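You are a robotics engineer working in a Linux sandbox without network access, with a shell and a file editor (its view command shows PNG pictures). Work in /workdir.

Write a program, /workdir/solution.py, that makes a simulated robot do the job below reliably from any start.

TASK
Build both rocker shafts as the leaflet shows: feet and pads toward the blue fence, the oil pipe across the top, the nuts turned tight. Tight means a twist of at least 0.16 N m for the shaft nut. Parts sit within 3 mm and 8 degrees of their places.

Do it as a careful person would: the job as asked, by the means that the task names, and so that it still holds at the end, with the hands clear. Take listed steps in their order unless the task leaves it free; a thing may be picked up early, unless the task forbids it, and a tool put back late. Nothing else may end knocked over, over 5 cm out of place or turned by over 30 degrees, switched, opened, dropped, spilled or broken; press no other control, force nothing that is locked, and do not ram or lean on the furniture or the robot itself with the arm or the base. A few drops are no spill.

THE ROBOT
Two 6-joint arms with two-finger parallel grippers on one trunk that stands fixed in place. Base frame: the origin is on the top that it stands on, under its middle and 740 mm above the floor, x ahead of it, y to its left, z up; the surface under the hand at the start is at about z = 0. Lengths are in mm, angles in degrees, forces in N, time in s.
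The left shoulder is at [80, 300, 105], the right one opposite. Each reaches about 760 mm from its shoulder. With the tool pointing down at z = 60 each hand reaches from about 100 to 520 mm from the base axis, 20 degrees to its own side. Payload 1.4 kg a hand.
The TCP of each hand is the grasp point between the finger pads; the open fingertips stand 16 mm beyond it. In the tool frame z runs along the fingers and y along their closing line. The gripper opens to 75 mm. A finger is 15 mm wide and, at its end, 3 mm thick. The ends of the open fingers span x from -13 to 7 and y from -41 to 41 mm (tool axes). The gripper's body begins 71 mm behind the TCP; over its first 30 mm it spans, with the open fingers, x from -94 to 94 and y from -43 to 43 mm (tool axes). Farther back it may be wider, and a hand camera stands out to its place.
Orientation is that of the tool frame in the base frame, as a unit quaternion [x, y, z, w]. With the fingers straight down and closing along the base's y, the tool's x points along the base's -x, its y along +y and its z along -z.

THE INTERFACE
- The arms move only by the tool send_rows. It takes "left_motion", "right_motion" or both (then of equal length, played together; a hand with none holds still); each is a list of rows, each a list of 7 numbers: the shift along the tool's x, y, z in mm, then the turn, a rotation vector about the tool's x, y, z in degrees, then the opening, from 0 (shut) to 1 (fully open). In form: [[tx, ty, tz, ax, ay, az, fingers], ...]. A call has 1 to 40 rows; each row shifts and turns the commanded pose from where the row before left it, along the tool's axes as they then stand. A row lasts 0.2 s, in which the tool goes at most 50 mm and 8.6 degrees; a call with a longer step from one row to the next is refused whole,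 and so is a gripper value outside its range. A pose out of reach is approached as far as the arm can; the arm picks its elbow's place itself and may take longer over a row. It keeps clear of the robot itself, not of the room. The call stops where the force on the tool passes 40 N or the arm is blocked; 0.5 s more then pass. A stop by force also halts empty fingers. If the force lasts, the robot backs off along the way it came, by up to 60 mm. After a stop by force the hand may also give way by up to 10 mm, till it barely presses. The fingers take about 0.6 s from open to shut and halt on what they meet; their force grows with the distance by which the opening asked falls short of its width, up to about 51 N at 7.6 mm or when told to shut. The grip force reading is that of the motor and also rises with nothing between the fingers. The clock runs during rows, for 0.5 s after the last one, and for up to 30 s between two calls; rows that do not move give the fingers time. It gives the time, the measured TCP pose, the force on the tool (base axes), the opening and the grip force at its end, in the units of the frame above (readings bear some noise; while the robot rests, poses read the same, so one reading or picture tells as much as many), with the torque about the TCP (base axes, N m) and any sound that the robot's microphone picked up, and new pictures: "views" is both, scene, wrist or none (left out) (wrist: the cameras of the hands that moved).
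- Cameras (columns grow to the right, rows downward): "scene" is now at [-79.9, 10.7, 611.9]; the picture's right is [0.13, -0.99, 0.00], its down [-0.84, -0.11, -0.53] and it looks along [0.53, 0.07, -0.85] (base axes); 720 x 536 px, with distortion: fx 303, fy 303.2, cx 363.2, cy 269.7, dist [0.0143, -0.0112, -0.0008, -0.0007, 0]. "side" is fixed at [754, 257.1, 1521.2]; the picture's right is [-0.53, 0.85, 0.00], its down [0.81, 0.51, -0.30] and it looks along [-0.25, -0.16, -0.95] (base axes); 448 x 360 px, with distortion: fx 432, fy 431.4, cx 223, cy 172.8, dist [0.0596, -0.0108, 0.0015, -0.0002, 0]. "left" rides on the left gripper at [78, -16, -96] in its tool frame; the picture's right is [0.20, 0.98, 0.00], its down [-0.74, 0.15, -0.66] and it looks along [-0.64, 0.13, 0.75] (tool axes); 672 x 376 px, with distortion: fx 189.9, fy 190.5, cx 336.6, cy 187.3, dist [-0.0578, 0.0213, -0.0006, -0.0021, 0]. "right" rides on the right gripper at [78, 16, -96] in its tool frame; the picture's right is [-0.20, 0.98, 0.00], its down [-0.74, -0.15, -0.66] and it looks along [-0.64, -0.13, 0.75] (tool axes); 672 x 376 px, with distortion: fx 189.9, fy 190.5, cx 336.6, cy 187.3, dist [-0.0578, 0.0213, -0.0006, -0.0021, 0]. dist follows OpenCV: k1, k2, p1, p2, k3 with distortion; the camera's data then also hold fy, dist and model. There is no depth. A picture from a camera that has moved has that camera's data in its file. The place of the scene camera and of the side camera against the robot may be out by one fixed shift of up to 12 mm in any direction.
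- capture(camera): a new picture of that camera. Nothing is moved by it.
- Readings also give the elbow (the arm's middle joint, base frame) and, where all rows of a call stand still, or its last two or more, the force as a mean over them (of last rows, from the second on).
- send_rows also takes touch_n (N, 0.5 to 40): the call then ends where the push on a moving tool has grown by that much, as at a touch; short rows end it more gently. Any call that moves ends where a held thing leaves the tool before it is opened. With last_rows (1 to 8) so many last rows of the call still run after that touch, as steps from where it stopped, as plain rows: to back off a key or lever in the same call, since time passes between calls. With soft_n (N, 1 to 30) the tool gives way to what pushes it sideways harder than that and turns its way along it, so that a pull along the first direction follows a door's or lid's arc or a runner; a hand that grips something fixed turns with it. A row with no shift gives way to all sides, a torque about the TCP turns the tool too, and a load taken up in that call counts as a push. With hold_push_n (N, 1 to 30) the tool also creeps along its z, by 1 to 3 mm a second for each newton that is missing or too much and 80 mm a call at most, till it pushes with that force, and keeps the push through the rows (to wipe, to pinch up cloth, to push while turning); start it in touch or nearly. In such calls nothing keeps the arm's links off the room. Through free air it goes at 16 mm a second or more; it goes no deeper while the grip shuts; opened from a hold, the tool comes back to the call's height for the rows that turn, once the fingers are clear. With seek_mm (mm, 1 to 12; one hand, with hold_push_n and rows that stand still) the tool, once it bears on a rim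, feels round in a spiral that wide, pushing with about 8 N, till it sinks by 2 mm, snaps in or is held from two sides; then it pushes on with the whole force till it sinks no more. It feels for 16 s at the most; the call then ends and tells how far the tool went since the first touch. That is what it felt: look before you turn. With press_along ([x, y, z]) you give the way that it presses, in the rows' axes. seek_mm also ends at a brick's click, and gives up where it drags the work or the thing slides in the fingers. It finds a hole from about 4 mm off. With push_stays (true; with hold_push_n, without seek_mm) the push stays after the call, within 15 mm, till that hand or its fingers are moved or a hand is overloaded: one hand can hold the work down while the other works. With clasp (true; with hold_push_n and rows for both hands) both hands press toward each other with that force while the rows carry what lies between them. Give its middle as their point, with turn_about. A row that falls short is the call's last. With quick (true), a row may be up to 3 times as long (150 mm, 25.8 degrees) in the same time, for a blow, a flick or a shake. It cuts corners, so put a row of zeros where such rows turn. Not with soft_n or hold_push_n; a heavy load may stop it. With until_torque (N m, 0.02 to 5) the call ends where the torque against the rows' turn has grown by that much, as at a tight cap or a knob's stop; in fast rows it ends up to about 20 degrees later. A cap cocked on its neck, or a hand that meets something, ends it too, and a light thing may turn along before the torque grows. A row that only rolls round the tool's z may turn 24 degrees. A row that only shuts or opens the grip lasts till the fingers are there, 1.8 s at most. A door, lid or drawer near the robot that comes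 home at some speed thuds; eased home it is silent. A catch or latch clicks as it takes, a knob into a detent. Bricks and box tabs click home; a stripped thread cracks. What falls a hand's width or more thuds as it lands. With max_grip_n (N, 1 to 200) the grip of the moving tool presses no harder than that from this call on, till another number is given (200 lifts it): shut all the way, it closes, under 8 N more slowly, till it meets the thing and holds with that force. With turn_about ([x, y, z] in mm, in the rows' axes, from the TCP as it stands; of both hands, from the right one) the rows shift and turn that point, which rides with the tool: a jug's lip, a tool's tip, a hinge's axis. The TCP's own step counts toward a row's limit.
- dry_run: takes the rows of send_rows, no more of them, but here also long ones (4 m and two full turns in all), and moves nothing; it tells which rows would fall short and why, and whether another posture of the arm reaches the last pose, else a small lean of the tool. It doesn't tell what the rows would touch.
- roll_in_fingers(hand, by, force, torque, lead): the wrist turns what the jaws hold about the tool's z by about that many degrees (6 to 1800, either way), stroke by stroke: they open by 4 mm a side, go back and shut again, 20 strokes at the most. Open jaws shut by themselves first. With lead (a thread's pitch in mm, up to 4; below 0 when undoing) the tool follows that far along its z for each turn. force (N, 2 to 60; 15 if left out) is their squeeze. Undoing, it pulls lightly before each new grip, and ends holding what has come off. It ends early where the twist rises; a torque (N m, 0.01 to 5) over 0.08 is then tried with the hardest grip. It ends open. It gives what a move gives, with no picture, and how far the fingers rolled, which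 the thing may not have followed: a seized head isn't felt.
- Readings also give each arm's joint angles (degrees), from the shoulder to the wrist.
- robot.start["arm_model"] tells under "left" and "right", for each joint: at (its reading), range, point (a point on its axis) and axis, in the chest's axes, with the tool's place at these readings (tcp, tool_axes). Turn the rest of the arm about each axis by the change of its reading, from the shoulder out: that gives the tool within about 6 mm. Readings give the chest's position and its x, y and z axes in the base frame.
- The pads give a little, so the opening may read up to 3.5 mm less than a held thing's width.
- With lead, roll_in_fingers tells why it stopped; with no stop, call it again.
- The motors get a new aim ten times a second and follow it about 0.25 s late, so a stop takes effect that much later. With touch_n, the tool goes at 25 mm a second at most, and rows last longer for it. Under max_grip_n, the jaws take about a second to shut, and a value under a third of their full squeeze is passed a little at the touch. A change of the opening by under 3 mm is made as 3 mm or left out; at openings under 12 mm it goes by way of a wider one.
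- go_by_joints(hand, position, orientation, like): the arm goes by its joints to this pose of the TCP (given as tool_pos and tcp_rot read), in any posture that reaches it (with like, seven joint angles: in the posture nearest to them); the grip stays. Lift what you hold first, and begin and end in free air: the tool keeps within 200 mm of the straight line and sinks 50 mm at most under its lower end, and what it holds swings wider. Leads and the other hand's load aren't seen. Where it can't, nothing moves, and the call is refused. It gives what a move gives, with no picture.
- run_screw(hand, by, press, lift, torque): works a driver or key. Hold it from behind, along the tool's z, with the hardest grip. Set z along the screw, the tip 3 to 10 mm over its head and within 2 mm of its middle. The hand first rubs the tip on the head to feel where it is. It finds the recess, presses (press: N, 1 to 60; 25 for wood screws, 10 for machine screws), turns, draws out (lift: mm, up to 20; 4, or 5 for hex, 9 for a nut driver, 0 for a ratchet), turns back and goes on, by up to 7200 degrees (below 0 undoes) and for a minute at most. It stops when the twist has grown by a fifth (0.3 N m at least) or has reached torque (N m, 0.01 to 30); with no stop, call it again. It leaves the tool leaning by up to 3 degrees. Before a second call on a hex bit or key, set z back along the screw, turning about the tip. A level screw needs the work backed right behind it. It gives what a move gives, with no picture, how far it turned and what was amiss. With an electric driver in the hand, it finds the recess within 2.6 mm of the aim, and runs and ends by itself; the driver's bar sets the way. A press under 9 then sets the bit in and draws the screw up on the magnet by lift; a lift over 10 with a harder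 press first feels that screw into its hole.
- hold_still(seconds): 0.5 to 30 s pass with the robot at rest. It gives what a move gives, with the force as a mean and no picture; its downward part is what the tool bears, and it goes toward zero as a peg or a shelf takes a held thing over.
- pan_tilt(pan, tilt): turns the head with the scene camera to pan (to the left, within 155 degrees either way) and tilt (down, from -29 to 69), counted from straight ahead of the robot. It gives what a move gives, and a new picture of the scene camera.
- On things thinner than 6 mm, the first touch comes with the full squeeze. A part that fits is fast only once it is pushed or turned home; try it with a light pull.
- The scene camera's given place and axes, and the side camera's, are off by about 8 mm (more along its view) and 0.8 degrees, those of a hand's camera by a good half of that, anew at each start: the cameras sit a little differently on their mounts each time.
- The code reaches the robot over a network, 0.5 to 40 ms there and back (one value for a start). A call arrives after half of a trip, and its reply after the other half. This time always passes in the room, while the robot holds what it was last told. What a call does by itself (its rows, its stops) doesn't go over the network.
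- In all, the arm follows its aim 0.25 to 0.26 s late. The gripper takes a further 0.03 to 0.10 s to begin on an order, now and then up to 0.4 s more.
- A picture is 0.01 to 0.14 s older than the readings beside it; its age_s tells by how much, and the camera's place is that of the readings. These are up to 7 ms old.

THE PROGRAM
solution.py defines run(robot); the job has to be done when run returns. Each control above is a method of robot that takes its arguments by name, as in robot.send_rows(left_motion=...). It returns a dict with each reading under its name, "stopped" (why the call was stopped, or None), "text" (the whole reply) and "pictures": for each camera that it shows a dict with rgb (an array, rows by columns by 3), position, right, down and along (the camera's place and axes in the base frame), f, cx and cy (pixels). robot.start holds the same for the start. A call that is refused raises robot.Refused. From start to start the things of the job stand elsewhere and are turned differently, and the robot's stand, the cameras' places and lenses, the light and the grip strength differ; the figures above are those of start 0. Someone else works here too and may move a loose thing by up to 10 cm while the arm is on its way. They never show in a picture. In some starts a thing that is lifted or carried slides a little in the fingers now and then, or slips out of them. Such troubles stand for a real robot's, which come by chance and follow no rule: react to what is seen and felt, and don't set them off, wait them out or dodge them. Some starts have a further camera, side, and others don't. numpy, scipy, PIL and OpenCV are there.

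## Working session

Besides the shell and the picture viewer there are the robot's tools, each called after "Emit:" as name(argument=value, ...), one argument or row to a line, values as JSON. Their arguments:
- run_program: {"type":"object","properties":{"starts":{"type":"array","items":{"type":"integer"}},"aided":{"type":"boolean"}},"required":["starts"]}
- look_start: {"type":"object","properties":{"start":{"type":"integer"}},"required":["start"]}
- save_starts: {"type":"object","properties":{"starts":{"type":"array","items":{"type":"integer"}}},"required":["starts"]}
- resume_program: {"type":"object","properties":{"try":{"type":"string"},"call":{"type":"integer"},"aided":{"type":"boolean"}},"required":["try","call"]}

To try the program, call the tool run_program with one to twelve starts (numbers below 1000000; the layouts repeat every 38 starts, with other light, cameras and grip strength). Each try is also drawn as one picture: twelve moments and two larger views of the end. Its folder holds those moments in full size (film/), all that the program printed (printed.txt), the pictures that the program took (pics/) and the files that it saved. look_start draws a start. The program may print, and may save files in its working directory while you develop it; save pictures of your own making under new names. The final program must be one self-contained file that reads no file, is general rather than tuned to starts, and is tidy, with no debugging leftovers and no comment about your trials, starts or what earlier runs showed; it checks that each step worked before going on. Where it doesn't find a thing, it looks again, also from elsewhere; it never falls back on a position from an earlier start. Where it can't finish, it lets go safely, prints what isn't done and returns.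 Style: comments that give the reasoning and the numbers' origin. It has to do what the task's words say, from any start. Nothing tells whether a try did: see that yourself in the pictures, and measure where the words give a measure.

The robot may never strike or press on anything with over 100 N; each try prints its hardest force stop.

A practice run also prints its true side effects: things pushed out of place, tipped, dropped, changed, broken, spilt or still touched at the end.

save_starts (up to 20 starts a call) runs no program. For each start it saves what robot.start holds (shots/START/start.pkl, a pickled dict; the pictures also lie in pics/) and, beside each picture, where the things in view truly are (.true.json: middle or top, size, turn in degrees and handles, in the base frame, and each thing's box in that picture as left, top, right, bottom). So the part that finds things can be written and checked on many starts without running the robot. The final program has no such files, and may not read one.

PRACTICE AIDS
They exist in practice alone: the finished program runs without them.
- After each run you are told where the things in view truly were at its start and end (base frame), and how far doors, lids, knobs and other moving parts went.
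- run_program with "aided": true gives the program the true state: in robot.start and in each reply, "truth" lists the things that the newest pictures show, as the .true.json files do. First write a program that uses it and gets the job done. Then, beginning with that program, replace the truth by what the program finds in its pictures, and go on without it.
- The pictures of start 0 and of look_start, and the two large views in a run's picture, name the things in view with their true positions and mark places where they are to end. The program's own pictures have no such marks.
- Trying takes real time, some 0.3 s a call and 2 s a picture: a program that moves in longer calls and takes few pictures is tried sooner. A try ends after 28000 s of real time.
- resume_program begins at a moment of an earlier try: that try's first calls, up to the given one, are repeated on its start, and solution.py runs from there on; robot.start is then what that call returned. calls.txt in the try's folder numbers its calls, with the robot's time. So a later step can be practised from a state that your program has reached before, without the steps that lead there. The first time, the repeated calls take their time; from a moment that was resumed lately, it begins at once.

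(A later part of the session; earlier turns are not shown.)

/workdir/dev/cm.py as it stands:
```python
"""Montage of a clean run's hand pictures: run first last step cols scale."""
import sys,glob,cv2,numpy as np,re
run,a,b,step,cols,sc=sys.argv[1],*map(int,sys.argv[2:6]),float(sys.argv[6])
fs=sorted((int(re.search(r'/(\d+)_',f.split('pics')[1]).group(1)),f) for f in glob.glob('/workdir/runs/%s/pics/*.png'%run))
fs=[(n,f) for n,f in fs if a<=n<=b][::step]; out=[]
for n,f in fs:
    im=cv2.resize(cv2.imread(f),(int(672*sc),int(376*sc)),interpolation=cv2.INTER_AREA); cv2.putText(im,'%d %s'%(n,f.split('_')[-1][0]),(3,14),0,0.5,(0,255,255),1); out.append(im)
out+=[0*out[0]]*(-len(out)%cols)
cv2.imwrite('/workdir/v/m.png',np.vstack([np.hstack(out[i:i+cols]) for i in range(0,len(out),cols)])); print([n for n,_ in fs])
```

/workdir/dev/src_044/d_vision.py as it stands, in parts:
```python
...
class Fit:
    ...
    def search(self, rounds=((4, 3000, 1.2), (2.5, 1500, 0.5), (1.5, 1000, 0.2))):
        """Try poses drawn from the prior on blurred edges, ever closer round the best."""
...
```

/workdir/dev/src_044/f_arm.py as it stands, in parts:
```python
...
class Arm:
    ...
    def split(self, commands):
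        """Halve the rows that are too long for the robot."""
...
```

View /workdir/v/m2.png

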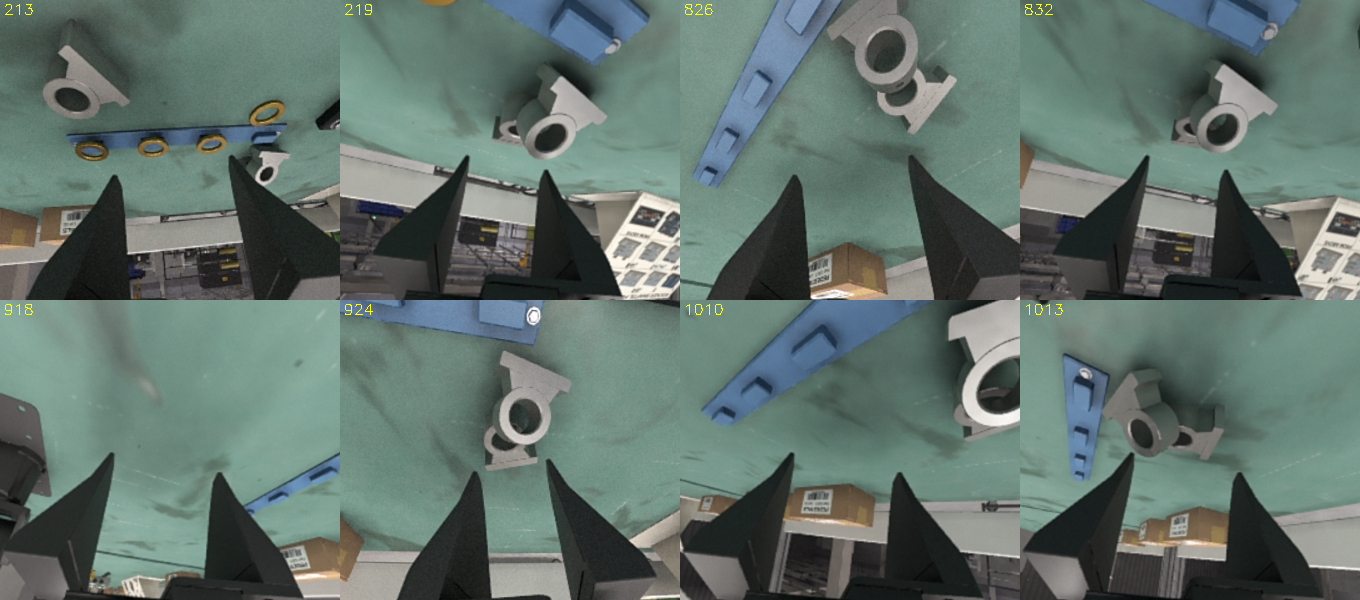

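View /workdir/v/m.png

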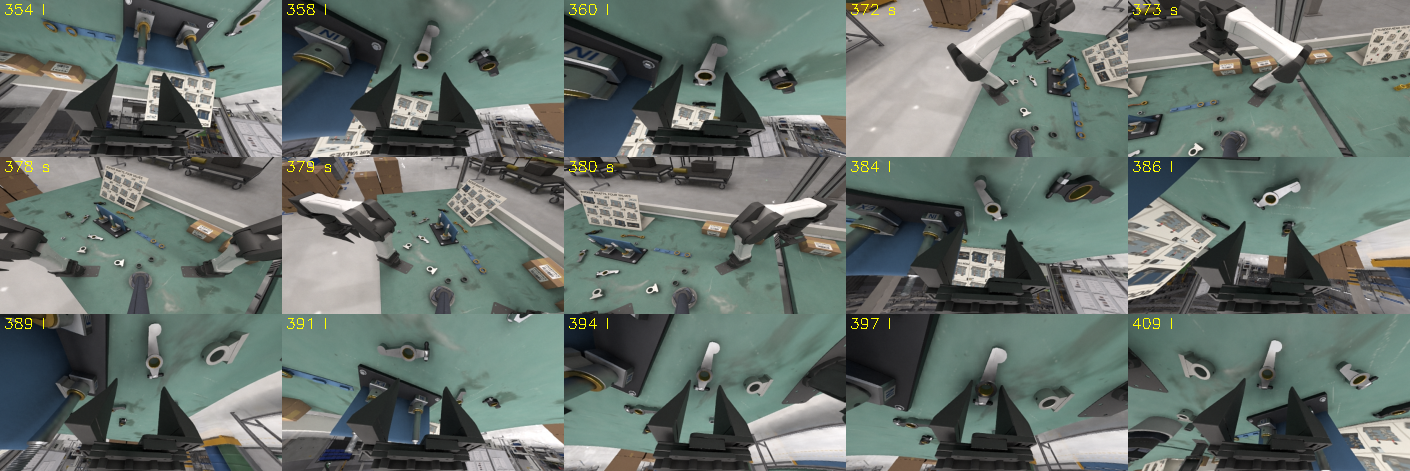

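```bash
cd /workdir/dev; export OMP_NUM_THREADS=1; cat > q_tmp.py <<'EOF'
import glob,re,cv2,numpy as np
fs=sorted((int(re.search(r'/(\d+)_',f.split('pics')[1]).group(1)),f) for f in glob.glob('/workdir/runs/044_start513/pics/*.png'))
sc=[(n,f) for n,f in fs if 'scene' in f]
print([n for n,_ in sc]); out=[]
for n in (378,576,712,838):
    n,f=min(sc,key=lambda a:abs(a[0]-n)); im=cv2.imread(f)[130:536,60:660]; cv2.putText(im,str(n),(3,14),0,0.5,(0,255,255),1); out.append(im)
cv2.imwrite('/workdir/v/m2.png',np.vstack([np.hstack(out[i:i+2]) for i in (0,2)]))
EOF
python q_tmp.py; rm q_tmp.py; python cm.py 044_start513 470 560 1 6 0.35
```

```text
[0, 1, 2, 8, 9, 16, 17, 18, 372, 373, 378, 379, 380, 570, 571, 576, 577, 578, 706, 707, 712, 713, 714, 832, 833, 838, 839, 840]
[479, 481, 485, 488, 494, 497, 501, 509, 515, 517, 523, 525, 527, 529, 531, 536, 538, 540, 542, 545, 547, 549, 551, 554, 557, 559]
```

View /workdir/v/m2.png

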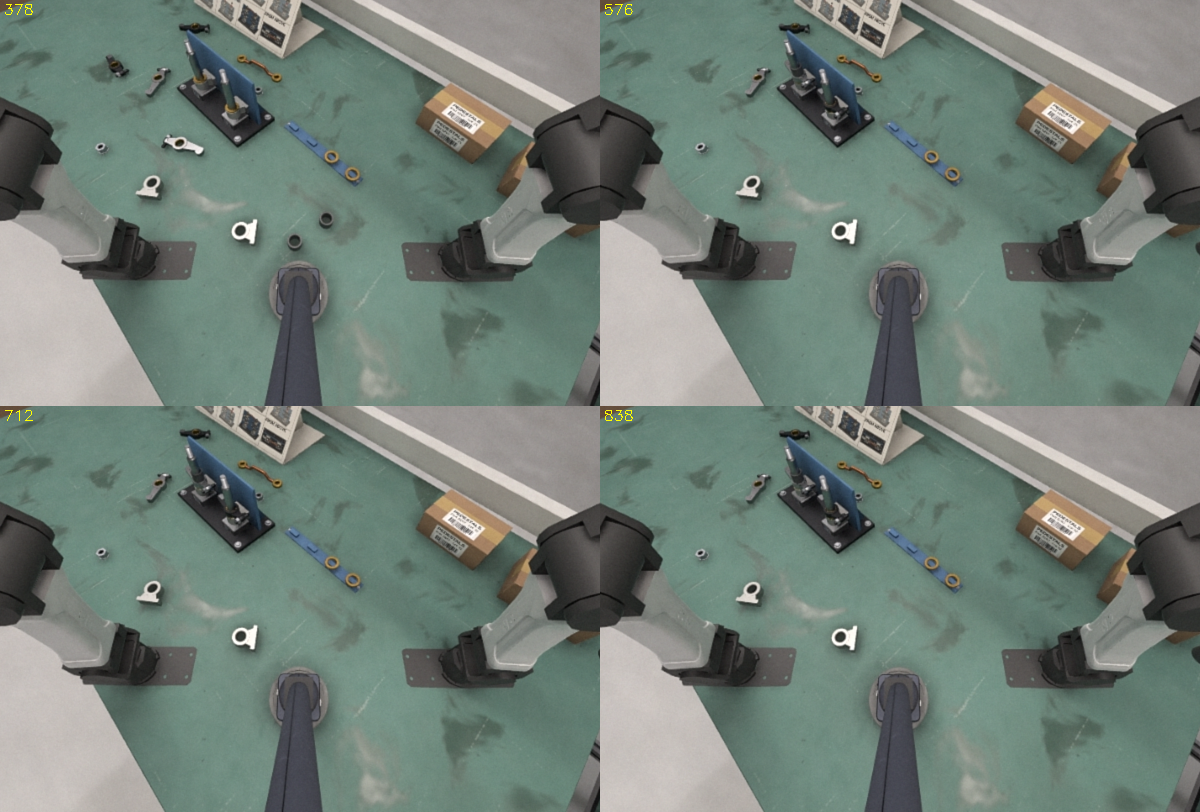

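View /workdir/v/m.png

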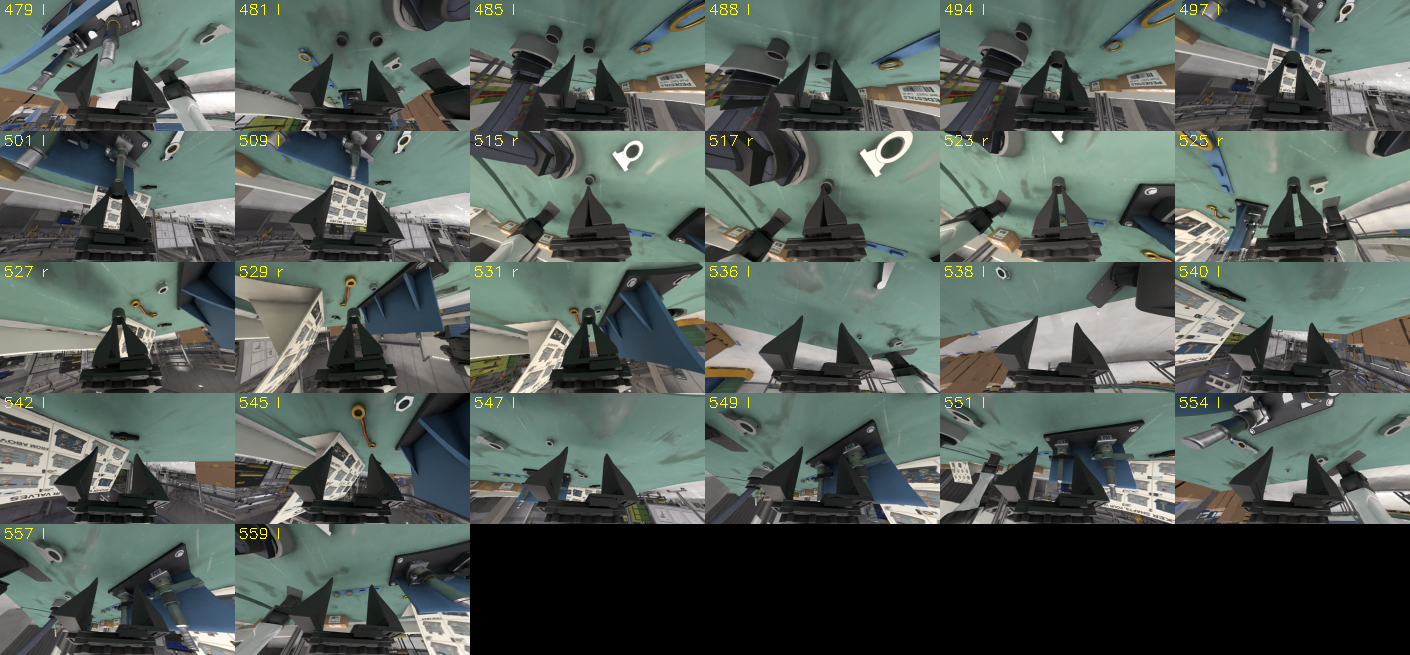

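```bash
cd /workdir; ls dev | head -100; wc -l solution.py dev/good_044.py; cat dev/final.py; cat dev/mk2.sh
```

```text
all.sh
allt.pkl
arms.pkl
ba.py
base.py
cal1.py
cal2.py
cal3.py
cal4.py
cal5.py
cal6.py
cal7.py
cal8.py
cal9.py
calls.py
cam.py
cm.py
ctx.sh
det.pkl
e1.py
e10.py
e11.py
e12.py
e13.py
e14.py
e15.py
e16.py
e17.py
e18.py
e19.py
e2.py
e20.py
e21.py
e3.py
e4.py
e5.py
e6.py
e7.py
e8.py
e9.py
ed.py
edge.py
entries.py
final.py
fing.pkl
fing1.py
fix1.py
fix2.py
fix3.py
fixtures.pkl
good_044.py
h.py
jobs.pkl
keep.py
keep10.py
keep2.py
keep3.py
keep4.py
keep5.py
keep6.py
keep7.py
keep8.py
keep9.py
kin.py
lag.py
layouts.py
lib.py
loads.py
mk.sh
mk2.sh
mon.sh
mont.py
notes.txt
ok.py
parts1.py
px
sh.py
short.py
sim.py
slips.py
src_044
sv.py
sw.py
t1.py
t10.py
t11.py
t12.py
t13.py
t14.py
t15.py
t16.py
t17.py
t18.py
t19.py
t2.py
t20.py
t21.py
t22.py
t23.py
t24.py
  2861 solution.py
  2740 dev/good_044.py
  5601 total
"""Builds the clean program: the sources without their note() calls and '# dev' lines."""
import ast,glob,sys
text=''.join(open(f).read() for f in sorted(glob.glob('/workdir/src/[a-y]_*.py')))
lines=text.split('\n'); drop=set()
for n in ast.walk(ast.parse(text)):
    if isinstance(n,ast.Expr) and isinstance(n.value,ast.Call) and getattr(n.value.func,'id','')=='note':
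        drop|=set(range(n.lineno-1,n.end_lineno))
out='\n'.join(l for i,l in enumerate(lines) if i not in drop and not l.endswith('# dev'))
compile(out,'solution.py','exec')
open(sys.argv[1] if len(sys.argv)>1 else '/workdir/solution.py','w').write(out)
for i,l in enumerate(out.split('\n')):
    if len(l)>120: print('long',i+1,len(l),l.strip()[:80])
print(out.count('\n'),'lines')
#!/bin/bash
cat /workdir/src/[a-y]_*.py "$@" > /workdir/solution.py
```

```bash
cd /workdir; cp dev/good_044.py solution.py; wc -l src/*; diff -r src dev/src_044 && echo same
```

```text
   271 src/a_geometry.py
   146 src/b_shapes.py
   192 src/c_parts.py
   261 src/d_vision.py
   228 src/e_room.py
   240 src/f_arm.py
   245 src/g_plan.py
   338 src/h_find.py
   309 src/i_moves.py
   540 src/j_job.py
  2770 total
same
```

```bash
cd /workdir; cat src/f_arm.py src/g_plan.py
```

```text
# ----------------------------------------------------------------------------
# One arm: moves that allow for its joints' friction, and pictures that correct its readings.
# ----------------------------------------------------------------------------
class Trouble(Exception):
    """A step didn't work out; the caller looks again and tries anew."""


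TROUBLES = (Trouble, ValueError)    # numpy raises the latter where a fit or a search has nothing to go on
FULL_GAP = 75.0
SLACK = 4.0         # a lean of the tool that does no harm in close work
TOUCH = 16.0        # N; the joints' friction alone reads up to 14
BACKLASH = np.array([0.2, 0.04, 0.03, 0.04, 0.05, 0.03])    # degrees each way, seen in pictures


class Arm:
    def __init__(self, robot, hand):
        self.robot, self.hand, self.chain = robot, hand, Chain(hand)
        self.sample_view = View(robot.start["pictures"][hand])
        self.mount, _ = fit_mount(self.sample_view, hand, robot.start[hand + "_finger_gap"])
        self.sample_view.cover_gripper(self.mount, FULL_GAP)
        self.opening = FULL_GAP
        self.arrival = None     # the posture in free air from which the present close work began
        self.bound_for = None   # the posture for which it last set out
        self.trail = []         # and the way that it took
        self.play, self.motors = np.zeros(6), None
        self.read(robot.start)
        self.command = None     # the commanded joints; unknown at first and after a stop

    def read(self, reply):
        rot = Rotation.from_quat(reply[self.hand + "_tcp_rot"]).as_matrix()
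        motors = inverse(self.hand, pose(rot, reply[self.hand + "_tool_pos"]))
        if self.motors is not None:
            self.play = np.clip(self.play + motors - self.motors, -BACKLASH, BACKLASH)
            self.chain.moved(norm((motors - self.motors) * JOINT_TRAVEL))
        self.motors, self.q = motors, motors - self.play
        self.gap = reply[self.hand + "_finger_gap"]
        self.force = np.array(reply[self.hand + "_wrist_force"])
        self.torque = np.array(reply[self.hand + "_wrist_torque"])

    @property
    def tool(self):
        return self.chain.tool(self.q)

    def lag(self, q, way):
        """By how much the joints trail their command (degrees) when they have moved this way.

        It is friction, which grows with a joint's load, and a little sag; fitted to many stops.
        """
        levers = gravity_levers(self.hand, q)
        return (way * ([0.38, 0.45, 0.55, 0.62, 0.5, 0.65] + np.abs(levers) * [0, 0.95, 1.05, 0, 5, 0])
                - levers * [0, 0.35, 0.5, 2, 10, 0])

    def rest_command(self):
        """Rows count from the commanded pose, which can't be read: set it to where the arm is."""
        tool = forward(self.hand, np.clip(self.motors, JOINT_LOW + 1, JOINT_HIGH - 1))
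        like = [*self.motors[:2], 0.0, *self.motors[2:]]
        self.command = inverse(self.hand, tool)
        try:
            self.read(self.robot.go_by_joints(
                hand=self.hand, position=tool[:3, 3].tolist(), like=[float(a) for a in like],
                orientation=Rotation.from_matrix(tool[:3, :3]).as_quat().tolist()))
        except self.robot.Refused:
            pass    # the command stays, and after a stop that is close to the arm's pose anyway

    def send(self, commands, **options):
        """One row for each set of commanded joints. Tells whether a stop asked for has ended it."""
        commands = self.split(np.clip(commands, JOINT_LOW + 0.1, JOINT_HIGH - 0.1))
        poses = forward(self.hand, np.vstack([self.command, commands]))
        rows = np.c_[six(inv(poses[:-1]) @ poses[1:]), np.full(len(commands), self.opening / FULL_GAP)]
        for k in range(0, len(rows), 40):
            try:
                reply = self.robot.send_rows(**{self.hand + "_motion": rows[k:k + 40].tolist()}, **options)
            except self.robot.Refused as refusal:
                self.command = None
                raise Trouble("a move of the %s arm was refused: %s" % (self.hand, refusal)) from refusal
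            self.read(reply)
            if reply["stopped"]:
                self.rest_command()
                if options.keys() & {"touch_n", "until_torque"}:
                    return True
                raise Trouble("the %s arm was stopped: %s" % (self.hand, reply["stopped"]))
            for words, what in (("out of reach", "fell short"), ("leant on", "touched something")):
                if words in reply["text"]:
                    self.rest_command()
                    raise Trouble("the %s arm %s" % (self.hand, what))
        self.command = commands[-1]
        return False

    def follow(self, postures, stride, rest=3, **options):
        """Go through closely spaced postures at stride mm a row, easing in and out, and rest.

        Each joint's command leads by its lag. A joint that goes on the way it came keeps the lag
        that it has, for the first degrees.
        """
        if self.command is None:
            self.rest_command()
        postures = np.vstack([self.q, postures])
        moves = six(inv(forward(self.hand, postures[:-1])) @ forward(self.hand, postures[1:]))
        # A row may turn 8.6 degrees and go 50 mm, so a degree counts like 6 mm.
        way = np.r_[0, np.cumsum(np.maximum(norm(moves[:, :3], axis=1), 6 * norm(moves[:, 3:], axis=1)))]
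        count = int(way[-1] / stride) + 2
        speeds = np.minimum(1, np.minimum(np.arange(count) + 1, count - np.arange(count)) / 2.2)
        marks = np.cumsum(speeds) / speeds.sum() * way[-1]
        stations = np.array([np.interp(marks, way, joint) for joint in postures.T]).T
        lag = self.command - self.motors
        came = np.sign(lag) * (np.abs(lag) > 0.5 * np.abs(self.lag(self.q, np.sign(lag))))
        extra = np.clip(lag - self.lag(self.q, came), -0.5, 0.5)
        at, command, commands = self.q.copy(), self.command.copy(), []
        for station in stations:
            moving = np.abs(station - at) * JOINT_TRAVEL > 0.4
            going = np.sign(station - at)
            extra = extra * np.where(moving, (going == came) * np.exp(-np.abs(station - at) / 12), 1)
            command = np.where(moving, station + going * BACKLASH + self.lag(station, going) + extra, command)
            at = np.where(moving, station, at)
            commands.append(command)
        return self.send(commands + [command] * rest, **options)

    def split(self, commands):
        """Halve the rows that are too long for the robot."""
        commands = np.vstack([self.command, commands])
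        while True:
            poses = forward(self.hand, commands)
            moves = six(inv(poses[:-1]) @ poses[1:])
            long = np.flatnonzero((norm(moves[:, :3], axis=1) > 49) | (norm(moves[:, 3:], axis=1) > 8.5))
            if not len(long):
                return commands[1:]
            commands = np.insert(commands, long + 1, (commands[long] + commands[long + 1]) / 2, 0)

    def travel(self, goal, room, balls=None):
        """Go to the posture goal by a clear way."""
        fingers, self.bound_for = finger_balls(self.gap), goal
        every = fingers if balls is None else np.vstack([fingers, balls])
        for margin in (35, 22, 12):
            way = find_way(room, self.chain, self.q, goal, every, margin)
            if way is not None:
                self.trail = way
                return self.go_through(way[1:], 25 if margin > 12 else 15)
        if goal is not PARKING[self.hand] or not self.trail:
            raise Trouble("no clear way for the %s arm" % self.hand)
        # Boxed in: back the way it came, and anew from there.
        back, self.trail = self.trail[::-1], []
        self.go_through(back, 15)
        self.travel(goal, room, balls)

    def go_through(self, postures, stride=25):
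        """The soft joints swing out at corners, by about as much as the arm goes in a row."""
        self.arrival = None
        self.follow(np.vstack([joint_line(a, b, 8)[1:] for a, b in zip([self.q, *postures], postures)]), stride)
        self.arrival = postures[-1]

    def go_to(self, tool, room, balls=None, slack=SLACK):
        self.travel(self.postures(tool[None], slack)[0], room, balls)

    def back_out(self):
        """Leave close work the way it was begun, upward first."""
        if self.arrival is not None:
            there, tool = self.arrival, self.chain.tool(self.arrival)
            with suppress(Trouble):
                self.glide(shifted(self.tool, (0, 0, np.clip(tool[2, 3] - self.tool[2, 3], 0, 20))), tool, slack=30)
                return
            self.go_through([there], 10)

    def balls(self):
        """The gripper's body and the links, in the base frame."""
        return carried(self.chain.links(self.q)[-1], arm_balls(self.chain, self.q[None])[0])

    def postures(self, tools, slack):
        """The joint angles for these true poses. Where one is out of reach, the tool leans by up to slack."""
        postures, least = self.chain.solve(tools), min(0.5, leeway(self.q))
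        axes = turn(2, postures[-1, 0]).T
        for lean in np.linspace(0, slack, 16)[1:]:
            for swing in Rotation.from_rotvec(lean * np.vstack([axes, -axes]), degrees=True).as_matrix():
                out = leeway(postures) < least
                if not out.any():
                    return postures
                postures[out] = self.chain.solve(pose(swing @ tools[out, :3, :3], tools[out, :3, 3]))
        raise Trouble("the %s arm can't reach there" % self.hand)

    def glide(self, *tools, stride=8, slack=SLACK, **options):
        """Go through these true poses in straight lines."""
        poses = [self.tool]
        for tool in tools:
            poses += list(between(poses[-1], tool, int(norm(six(inv(poses[-1]) @ tool)) / 3) + 1))
        return self.follow(self.postures(np.array(poses[1:]), slack), stride, **options)

    def settle(self, tool, within=1.5, tries=4):
        """Nudge the joints through their friction till the tool is at this pose, or touches something.

        The shoulder and the elbow stick and slip in jumps of 3 mm or so; what is left after them
        is taken out by the wrist, at the price of a slight tilt. At a long reach a jump may be 10 mm,
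        so there are some further tries that only see to it that it doesn't end on such a one.
        """
        for enough in [within] * tries + [within + 2.5] * 3:
            off = tool[:3, 3] - self.tool[:3, 3]
            if norm(off * (1, 1, 0.6)) < enough or norm(self.force) > TOUCH:
                break
            need = self.postures(tool[None], SLACK)[0] - self.q
            need[:3] *= np.abs(need[:3]) > (0.25, 0.35, 0.35)
            slopes = (self.chain.tool(self.q + np.eye(6)) - self.tool)[:, :3, 3].T
            left, wrist = (off - slopes @ need) * (1, 1, 0.3), slopes[:, 3:5] * np.c_[[1, 1, 0.3]]
            need[3:5] += np.linalg.solve(wrist.T @ wrist + np.eye(2), wrist.T @ left)
            way = np.sign(need)
            # A joint that turns back is asked a little too little, so that it doesn't overshoot.
            lead = way * np.maximum((self.command - self.motors) * way, 0.8 * self.lag(self.q, way) * way)
            self.send([np.where(np.abs(need) * JOINT_TRAVEL > 0.35,
                                self.q + need + way * BACKLASH + lead,
                                self.motors + 0.8 * (self.command - self.motors))] * 3)
        if norm(self.force) > TOUCH:    # nudging on would only press harder
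            self.rest_command()

    def grip(self, opening, **options):
        if self.command is None:
            self.rest_command()
        self.opening = opening
        self.send(np.array([self.command] * 2), **options)

    def look(self):
        """A picture of the hand camera, placed by what is known of the arm so far."""
        view = View(self.robot.capture(camera=self.hand)["pictures"][self.hand])
        view.cover_gripper(self.mount, self.gap)
        view.frame = self.tool @ self.mount
        return view

    def sight(self, view, shape, frame, free=(1e-3, 1e-3, 1e-3), blockers=(), search=None):
        """Fit a shape that lies at about frame, with this spread of x, y and yaw."""
        tool, prior = self.tool, np.zeros((9, 9))
        prior[:6, :6], prior[6:, 6:] = self.chain.doubt(self.q), np.diag(np.square(free))
        fit = Fit(view, shape, lambda x: inv(tool @ nudge(x[..., :6]) @ self.mount)
                  @ slid(frame, x[..., 6], x[..., 7], x[..., 8]), prior, blockers)
        if search:
            fit.search(search)
        return fit.refine()

    def learn(self, fit):
        """Correct the arm by a fit from sight; gives the shape's pose."""
        self.chain.learn(self.q, fit.x[:6], fit.covariance()[:6, :6])
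        fit.view.frame = self.tool @ self.mount
        return fit.view.frame @ fit.frame_of(fit.x)


# ----------------------------------------------------------------------------
# Choosing holds. A part stays level, so one hold has to do both where it lies and where it goes.
# ----------------------------------------------------------------------------
HOVER = 45.0        # the hand looks at a part from this far over its hold
OVER_STUD = STUD_TOP + 14
SPARE = 20.0        # the fingers open this much wider than the part to take it
LET_GO = 7.0        # and this much to let it go next to the fence
NUT_SPARE = 12.0    # and this much to swing round a nut's corners
DRAGS = (40, 65, 100)   # how far a part may be dragged at a time
PASSING_GAP = 42.0  # the opening with which they pass either side of a hub


def above(tools, height):
    """These poses, raised in the plane between the fingers, so that they pass the part."""
    way = (0, 0, 1) - tools[..., 2, 1:2] * tools[..., :3, 1]
    return shifted(tools, height * way / way[..., 2:])


def hover(tools, height=HOVER):
    """Over these poses, and a little toward the hand, so that a far reach grows no farther."""
    return shifted(above(tools, height), -height / 3 * tools[..., :3, 2] * (1, 1, 0))


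def comfort(chain, room, tools, gap):
    """A mark for each of the tool's poses: -inf where it is out of reach or too near something."""
    q = chain.solve(tools)
    marks = np.minimum(leeway(q), 14) / 2
    good = marks > 1
    marks[~good] = -np.inf
    if good.any():
        bulk = room.bulk(chain, q[good])
        tips = room.tips(chain, tools[good], finger_balls(gap[good] if np.ndim(gap) else gap), bench=False)
        marks[good] += np.where((bulk > 5) & (tips > 1.5),
                                np.minimum(bulk, 25) / 2.5 + np.minimum(tips, 8), -np.inf)
        marks[good] -= room.dislike(chain, tools[good])
    return marks


def visit_marks(chain, room, tools, gap):
    """How well the hand comes down to these poses."""
    marks = comfort(chain, room, tools, gap)
    good = np.isfinite(marks)
    marks[good] = np.minimum(marks[good], comfort(chain, room, hover(tools[good]), gap[good] if np.ndim(gap) else gap))
    return marks


def bench_marks(chain, room, kind, frames, wanted=None):
    """marks[frame, turn, hold]: how well the hand takes the part there, or sets it down."""
    frames = frames[:, None] @ flat(0, 0, 0, kind.turns)
    marks = np.full(frames.shape[:2] + (len(kind.holds),), -np.inf)
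    for k in np.flatnonzero(np.isfinite(wanted)) if wanted is not None else range(len(kind.holds)):
        hold = kind.holds[k]
        low = visit_marks(chain, room, hold.at(frames.reshape(-1, 4, 4)), hold.width + SPARE)
        marks[..., k] = low.reshape(frames.shape[:2]) - hold.awkward
    return marks


def shaft_marks(chain, room, kind, seat):
    """marks[seating, hold] for putting a part on its seat, and how far over it the hand must let go.

    The fence and the shaft's top keep the gripper from the lower seats; the part slides the rest.
    """
    heights = np.r_[np.arange(OVER_STUD - seat[2, 3], 0, -4.0), 0]
    marks = np.full((len(kind.seatings), len(kind.holds)), -np.inf)
    drops = np.zeros(marks.shape)
    for (i, yaw), (k, hold) in product(enumerate(kind.seatings), enumerate(kind.holds)):
        tools = seat @ flat(0, 0, heights, yaw) @ hold.tool
        reach = leeway(chain.solve(tools)).min() if hold.pitch >= 20 else 0
        if reach < 3:
            continue
        clear = np.isfinite(comfort(chain, room, tools, hold.width + LET_GO))
        last = np.argmin(np.r_[clear, False]) - 1
        # The part must be well on the shaft by then; the pipe and the nuts go all the way.
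        if last >= 0 and heights[last] <= max(0, SHOULDER_Z - 25 - seat[2, 3]):
            drops[i, k] = heights[last]
            # A steep hand sees the part and the stud from above, not edge on. A rocker that is held
            # aslant brushes the fingers as it falls, and turns.
            marks[i, k] = (min(reach, 12) - 0.25 * heights[last] - 0.3 * hold.pitch - kind.seatings[yaw]
                           - 1.5 * hold.awkward ** 2 * (heights[last] > 0) - room.dislike(chain, tools[0]))
    return marks, drops


def stand_offs(tools):
    """These poses, drawn off the shaft in three ways: level, or upward where the arm can't fold as far."""
    ahead = turn(2, heading_of(tools))[..., 0]
    return np.array([shifted(tools, (0, 0, up) - back * ahead) for back, up in ((35, 0), (20, 15), (6, 28))])


def squaring(seat):
    """Ways to push a rocker true: the poses in which both fingertips touch its front, either side of
    the hub, those to start from, and the opening."""
    back = np.c_[FINGER_BACK, 0 * FINGER_Z, FINGER_Z]
    tools = []
    for rot in attitude(90, np.arange(25, 60, 5.0)):
        # The tips reach 9 mm down the rocker's side, which stands 8.7 mm before the shaft.
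        edge = back @ rot.T
        reach = np.interp(edge[0, 2] + np.array([0, 9]), edge[:, 2], edge[:, 1]).max()
        tools.append(seat @ pose(rot, (0, -8.7 - reach, 5 - edge[0, 2])))
    return np.array(tools), shifted(np.array(tools), -12 * seat[:3, 1]), PASSING_GAP


def pressing(seat, kind, along):
    """The same to press a part down, with the fingertips astride the shaft, along mm beyond its axis."""
    heading, pitch = (grid.ravel() for grid in np.meshgrid(np.arange(30, 151, 15.0), np.arange(25, 60, 5.0)))
    rots = attitude(heading, pitch)
    tools = seat @ pose(rots, (0, 0, kind.height) + along * turn(2, heading)[..., 0]
                        - rots @ (FINGER_FACE, 0, FINGER_Z[0]))
    # From as high as it can hang, but not from where the tips could land on the shaft's shoulder.
    rise = np.clip(SHOULDER_Z - 3 - seat[2, 3] - kind.height, 14, 50)
    return tools, shifted(tools, (0, 0, rise)), 2 * SHAFT_RADIUS + 3.4


def best_of(marks):
    """The highest mark and its indices."""
    return (marks.max(), *np.unravel_index(marks.argmax(), marks.shape))


def widest_swing(chain, room, seat):
    """The hold on a nut that can turn it farthest in one stroke: its mark, the hold and the headings."""
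    headings = np.arange(-60, 241, 5.0)
    best = (-np.inf, None, None)
    for hold in NUT.holds[1:]:
        marks = np.min([comfort(chain, room, seat @ flat(0, 0, z, headings) @ hold.tool, hold.width + NUT_SPARE)
                        for z in (0, 12, OVER_STUD - seat[2, 3])], 0)
        for count in (23, 21, 13, 11):      # strokes of 110, 100, 60 or 50 degrees
            spans = np.lib.stride_tricks.sliding_window_view(marks, count).min(1)
            mark = spans.max() + 0.6 * count - 0.2 * hold.pitch
            if mark > best[0]:
                best = (mark, hold, headings[[spans.argmax() + count - 1, spans.argmax()]])
    return best


PADS = np.array([(x, side * 0.01, z, 0) for side in (-1, 1) for x in (3, -3) for z in (14.5, 9)])


class Pinches:
    """Rough holds on a part as it lies, drawn at random. They only have to shift it on the bench, so
    the hand may lean any way and come skewed: the closing fingers turn the part square.

    tools are the tool's poses in the part's frame before the fingers close, held those after it.
    """

    def __init__(self, part, count=40000):
        kind = part.kind
        x, y, z, heading, roll, width = kind.pinches[draw.integers(len(kind.pinches), size=count)].T
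        lines = flat(0, 0, 0, draw.choice(kind.turns, count)) @ flat(x, y, z, heading) @ pose(turn(0, roll))
        skews = draw.normal(size=(count, 3)) * (15, 0, 35) * draw.random((count, 1))
        square = lines @ nudge(np.c_[0 * skews, skews]) @ inv(lines)
        tools = part.frame @ square @ lines @ pose(at=(0, 0, 0), rot=turn(1, draw.uniform(0, 360, count)) @ turn(
            2, draw.choice((0, 180), count))) @ pose(at=(0, 0, -10))
        down = tools[:, 2, 2] < -0.5
        tools, square, skews, width, off = tools[down], square[down], skews[down], width[down], np.hypot(x, y)[down]
        gaps = np.minimum(width + draw.choice((12, 20, 36), len(width)), FULL_GAP)
        ground = max(0, lowest(part.frame, kind.balls)) + draw.uniform(0.5, 3, len(width))
        tools = inv(part.frame) @ above(tools, np.maximum(0, ground - finger_height(tools, gaps))[:, None])
        # How deep the pads of the shallower finger would be in the part, 4 mm on from the touch.
        bite = -kind.gaps(carried(tools, finger_balls(width - 8, PADS))).reshape(-1, 2, 4).min(2).max(1)
        k = np.flatnonzero(bite > 1.4)[:5000]
        clear = np.min([kind.gaps(carried(tools[k], finger_balls(gaps[k], balls))).min(1)
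                        for balls in np.array_split(FINGERS, 8)], 0)
        marks = (np.minimum(clear - 6, 0) + 2 * np.minimum(bite[k] - 3.5, 0) - np.abs(skews[k]) @ (0.15, 0, 0.12)
                 - off[k] / 20)
        k, self.marks = k[clear > 2], marks[clear > 2]
        self.tools, self.held, self.gaps = tools[k], inv(square[k]) @ tools[k], gaps[k]


def finger_height(tools, gaps):
    return lowest(tools, FINGERS) - gaps / 2 * np.abs(tools[:, 2, 1])


def best_shift(chain, room, part, pinches, spots, onward):
    """The best way to bring a part to one of the spots, whose marks are onward: its mark, the pinch's
    number and the part's pose as it is let go.

    A part that has tipped over is put down as nearly upright as the hand can, and falls the rest.
    """
    taken = pinches.marks + visit_marks(chain, room, part.frame @ pinches.tools, pinches.gaps)
    if not np.isfinite(taken).any() or not len(spots):
        return -np.inf, None, None
    k = draw.choice(np.flatnonzero(np.isfinite(taken)), 30000)
    tilts = draw.uniform(0, lean_of(part.frame), len(k))
    axes = turn(2, draw.uniform(0, 360, len(k)))[..., 0]
    rests = nudge(np.c_[0 * axes, axes * tilts[:, None]])
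    rests[:, 2, 3] -= lowest(rests, part.kind.balls)
    drops = np.maximum(0, 0.5 - finger_height(rests @ pinches.held[k], pinches.gaps[k]))
    rests[:, 2, 3] += drops
    tools, costs = rests @ pinches.held[k], 0.3 * tilts + 0.5 * drops
    fit = (lowest(tools, body_balls(chain.hand)) > 7) & (tools[:, 2, 2] < -0.25) & (np.abs(tools[:, 2, 1]) < 0.85)
    n = draw.choice(np.argsort(np.where(fit, costs - taken[k], np.inf))[:np.clip(fit.sum(), 1, 1000)], 8000)
    j = draw.integers(len(spots), size=len(n))
    goals = spots[j] @ flat(0, 0, 0, draw.choice(part.kind.turns, len(n))) @ rests[n]
    stages = np.array([taken[k[n]], visit_marks(chain, room, goals @ pinches.held[k[n]], pinches.gaps[k[n]]),
                       onward[j]])
    mark, best = best_of(stages.min(0) + 0.1 * stages.sum(0) - costs[n])
    return mark, k[n[best]], goals[best]


def ease(room, points):
    """A mark for places on the bench: with room round them, and neither near an arm nor far from both."""
    gaps = room.gaps(np.c_[points[:, :2], 0 * points[:, :2]], bench=False)
    reach = np.min([norm(points - base, axis=1) for base in BASE.values()], 0)
    return np.minimum(gaps, 100) / 20 - np.abs(reach - 330) / 30


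def best_drag(chain, room, part, count=200000):
    """The best way to drag a part that can't be gripped where it lies: the shut fingers reach over one
    of its edges, bear on it and draw back. Gives a mark, the tool's pose in the part's frame, and the way."""
    kind = part.kind
    balls = carried(part.frame, kind.balls)
    middle = balls[:, :3].mean(0)
    # The tips go beyond an outer edge or into a bore: x, y, the top's height, and how far on at least and most.
    hooks = [(x, y, z + size, 7, 15) for x, y, z, size in balls if z > middle[2] - 0.1]
    if lean_of(part.frame) < 1:
        hooks += [(*(part.frame @ (x, 0, kind.height, 1))[:3], 0, bore - 5) for x, bore in kind.bores] * len(hooks)
    # Drawn at random: the share of that stretch, the heading, the pitch and the roll. Rolled on its
    # side, with the camera out of the way, the hand can lie flatter and reaches farther.
    edges, choice = draw.choice(hooks, count), draw.random((count, 4)) * (1, 360, 68, 360)
    for anew in (True, False):
        ahead = turn(2, choice[:, 1])[..., 0]
        tips = edges[:, :3] + ahead * (edges[:, 3:4] + choice[:, :1] * np.diff(edges[:, 3:])) + (0, 0, 6)
        rots = attitude(choice[:, 1], choice[:, 2]) @ turn(2, choice[:, 3])
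        tools = pose(rots, tips - rots @ FINGERS[:4, :3].mean(0))
        k = np.flatnonzero(leeway(chain.solve(tools)) > 2)
        k = k[(norm(tips[k, None, :2] - balls[:, :2], axis=2) - balls[:, 3]).min(1) > 2.5][:10000]
        if not len(k):
            return -np.inf, None, None
        if anew:    # few may be in reach, so more are drawn round those that are
            k = draw.choice(k, count // 4)
            edges, choice = edges[k], choice[k] + draw.normal(size=(len(k), 4)) * (0.3, 6, 3, 20)
            choice = np.clip(choice, (0, -90, 0, -90), (1, 450, 68, 450))
    k = k[np.isfinite(comfort(chain, room, tools[k], 0))][:2000]
    if not len(k):
        return -np.inf, None, None
    tools, ways, arms = tools[k], -draw.choice(DRAGS, (len(k), 1)) * ahead[k], middle - edges[k, :3]
    marks = np.min([comfort(chain, Room([]), shifted(tools, (0, 0, -6)), 0)]
                   + [visit_marks(chain, room, shifted(tools, share * ways), 0) for share in (0, 0.5, 1)], 0)
    marks[kind.gaps(carried(inv(part.frame) @ tools, FINGERS)).min(1) < 0] = -np.inf
    # Wanted: fingers whose underside falls steeply, a pull in line with the part's middle, a free way.
    fall = lowest(tools, FINGERS[FINGERS[:, 2] == 1]) - lowest(tools, FINGERS[:4])
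    swept = room.gaps(carried(pose(at=np.linspace(0, 1, 6)[:, None, None] * ways), balls[::2]), bench=False)
    mark, best = best_of(marks / 2 + 2 * np.minimum(fall, 7) - np.abs(np.cross(arms, ahead[k])[:, 2]) / 5
                         + np.minimum(swept.min((0, 2)), 4) + 3 * ease(room, middle + ways))
    return mark, inv(part.frame) @ tools[best], ways[best]
```

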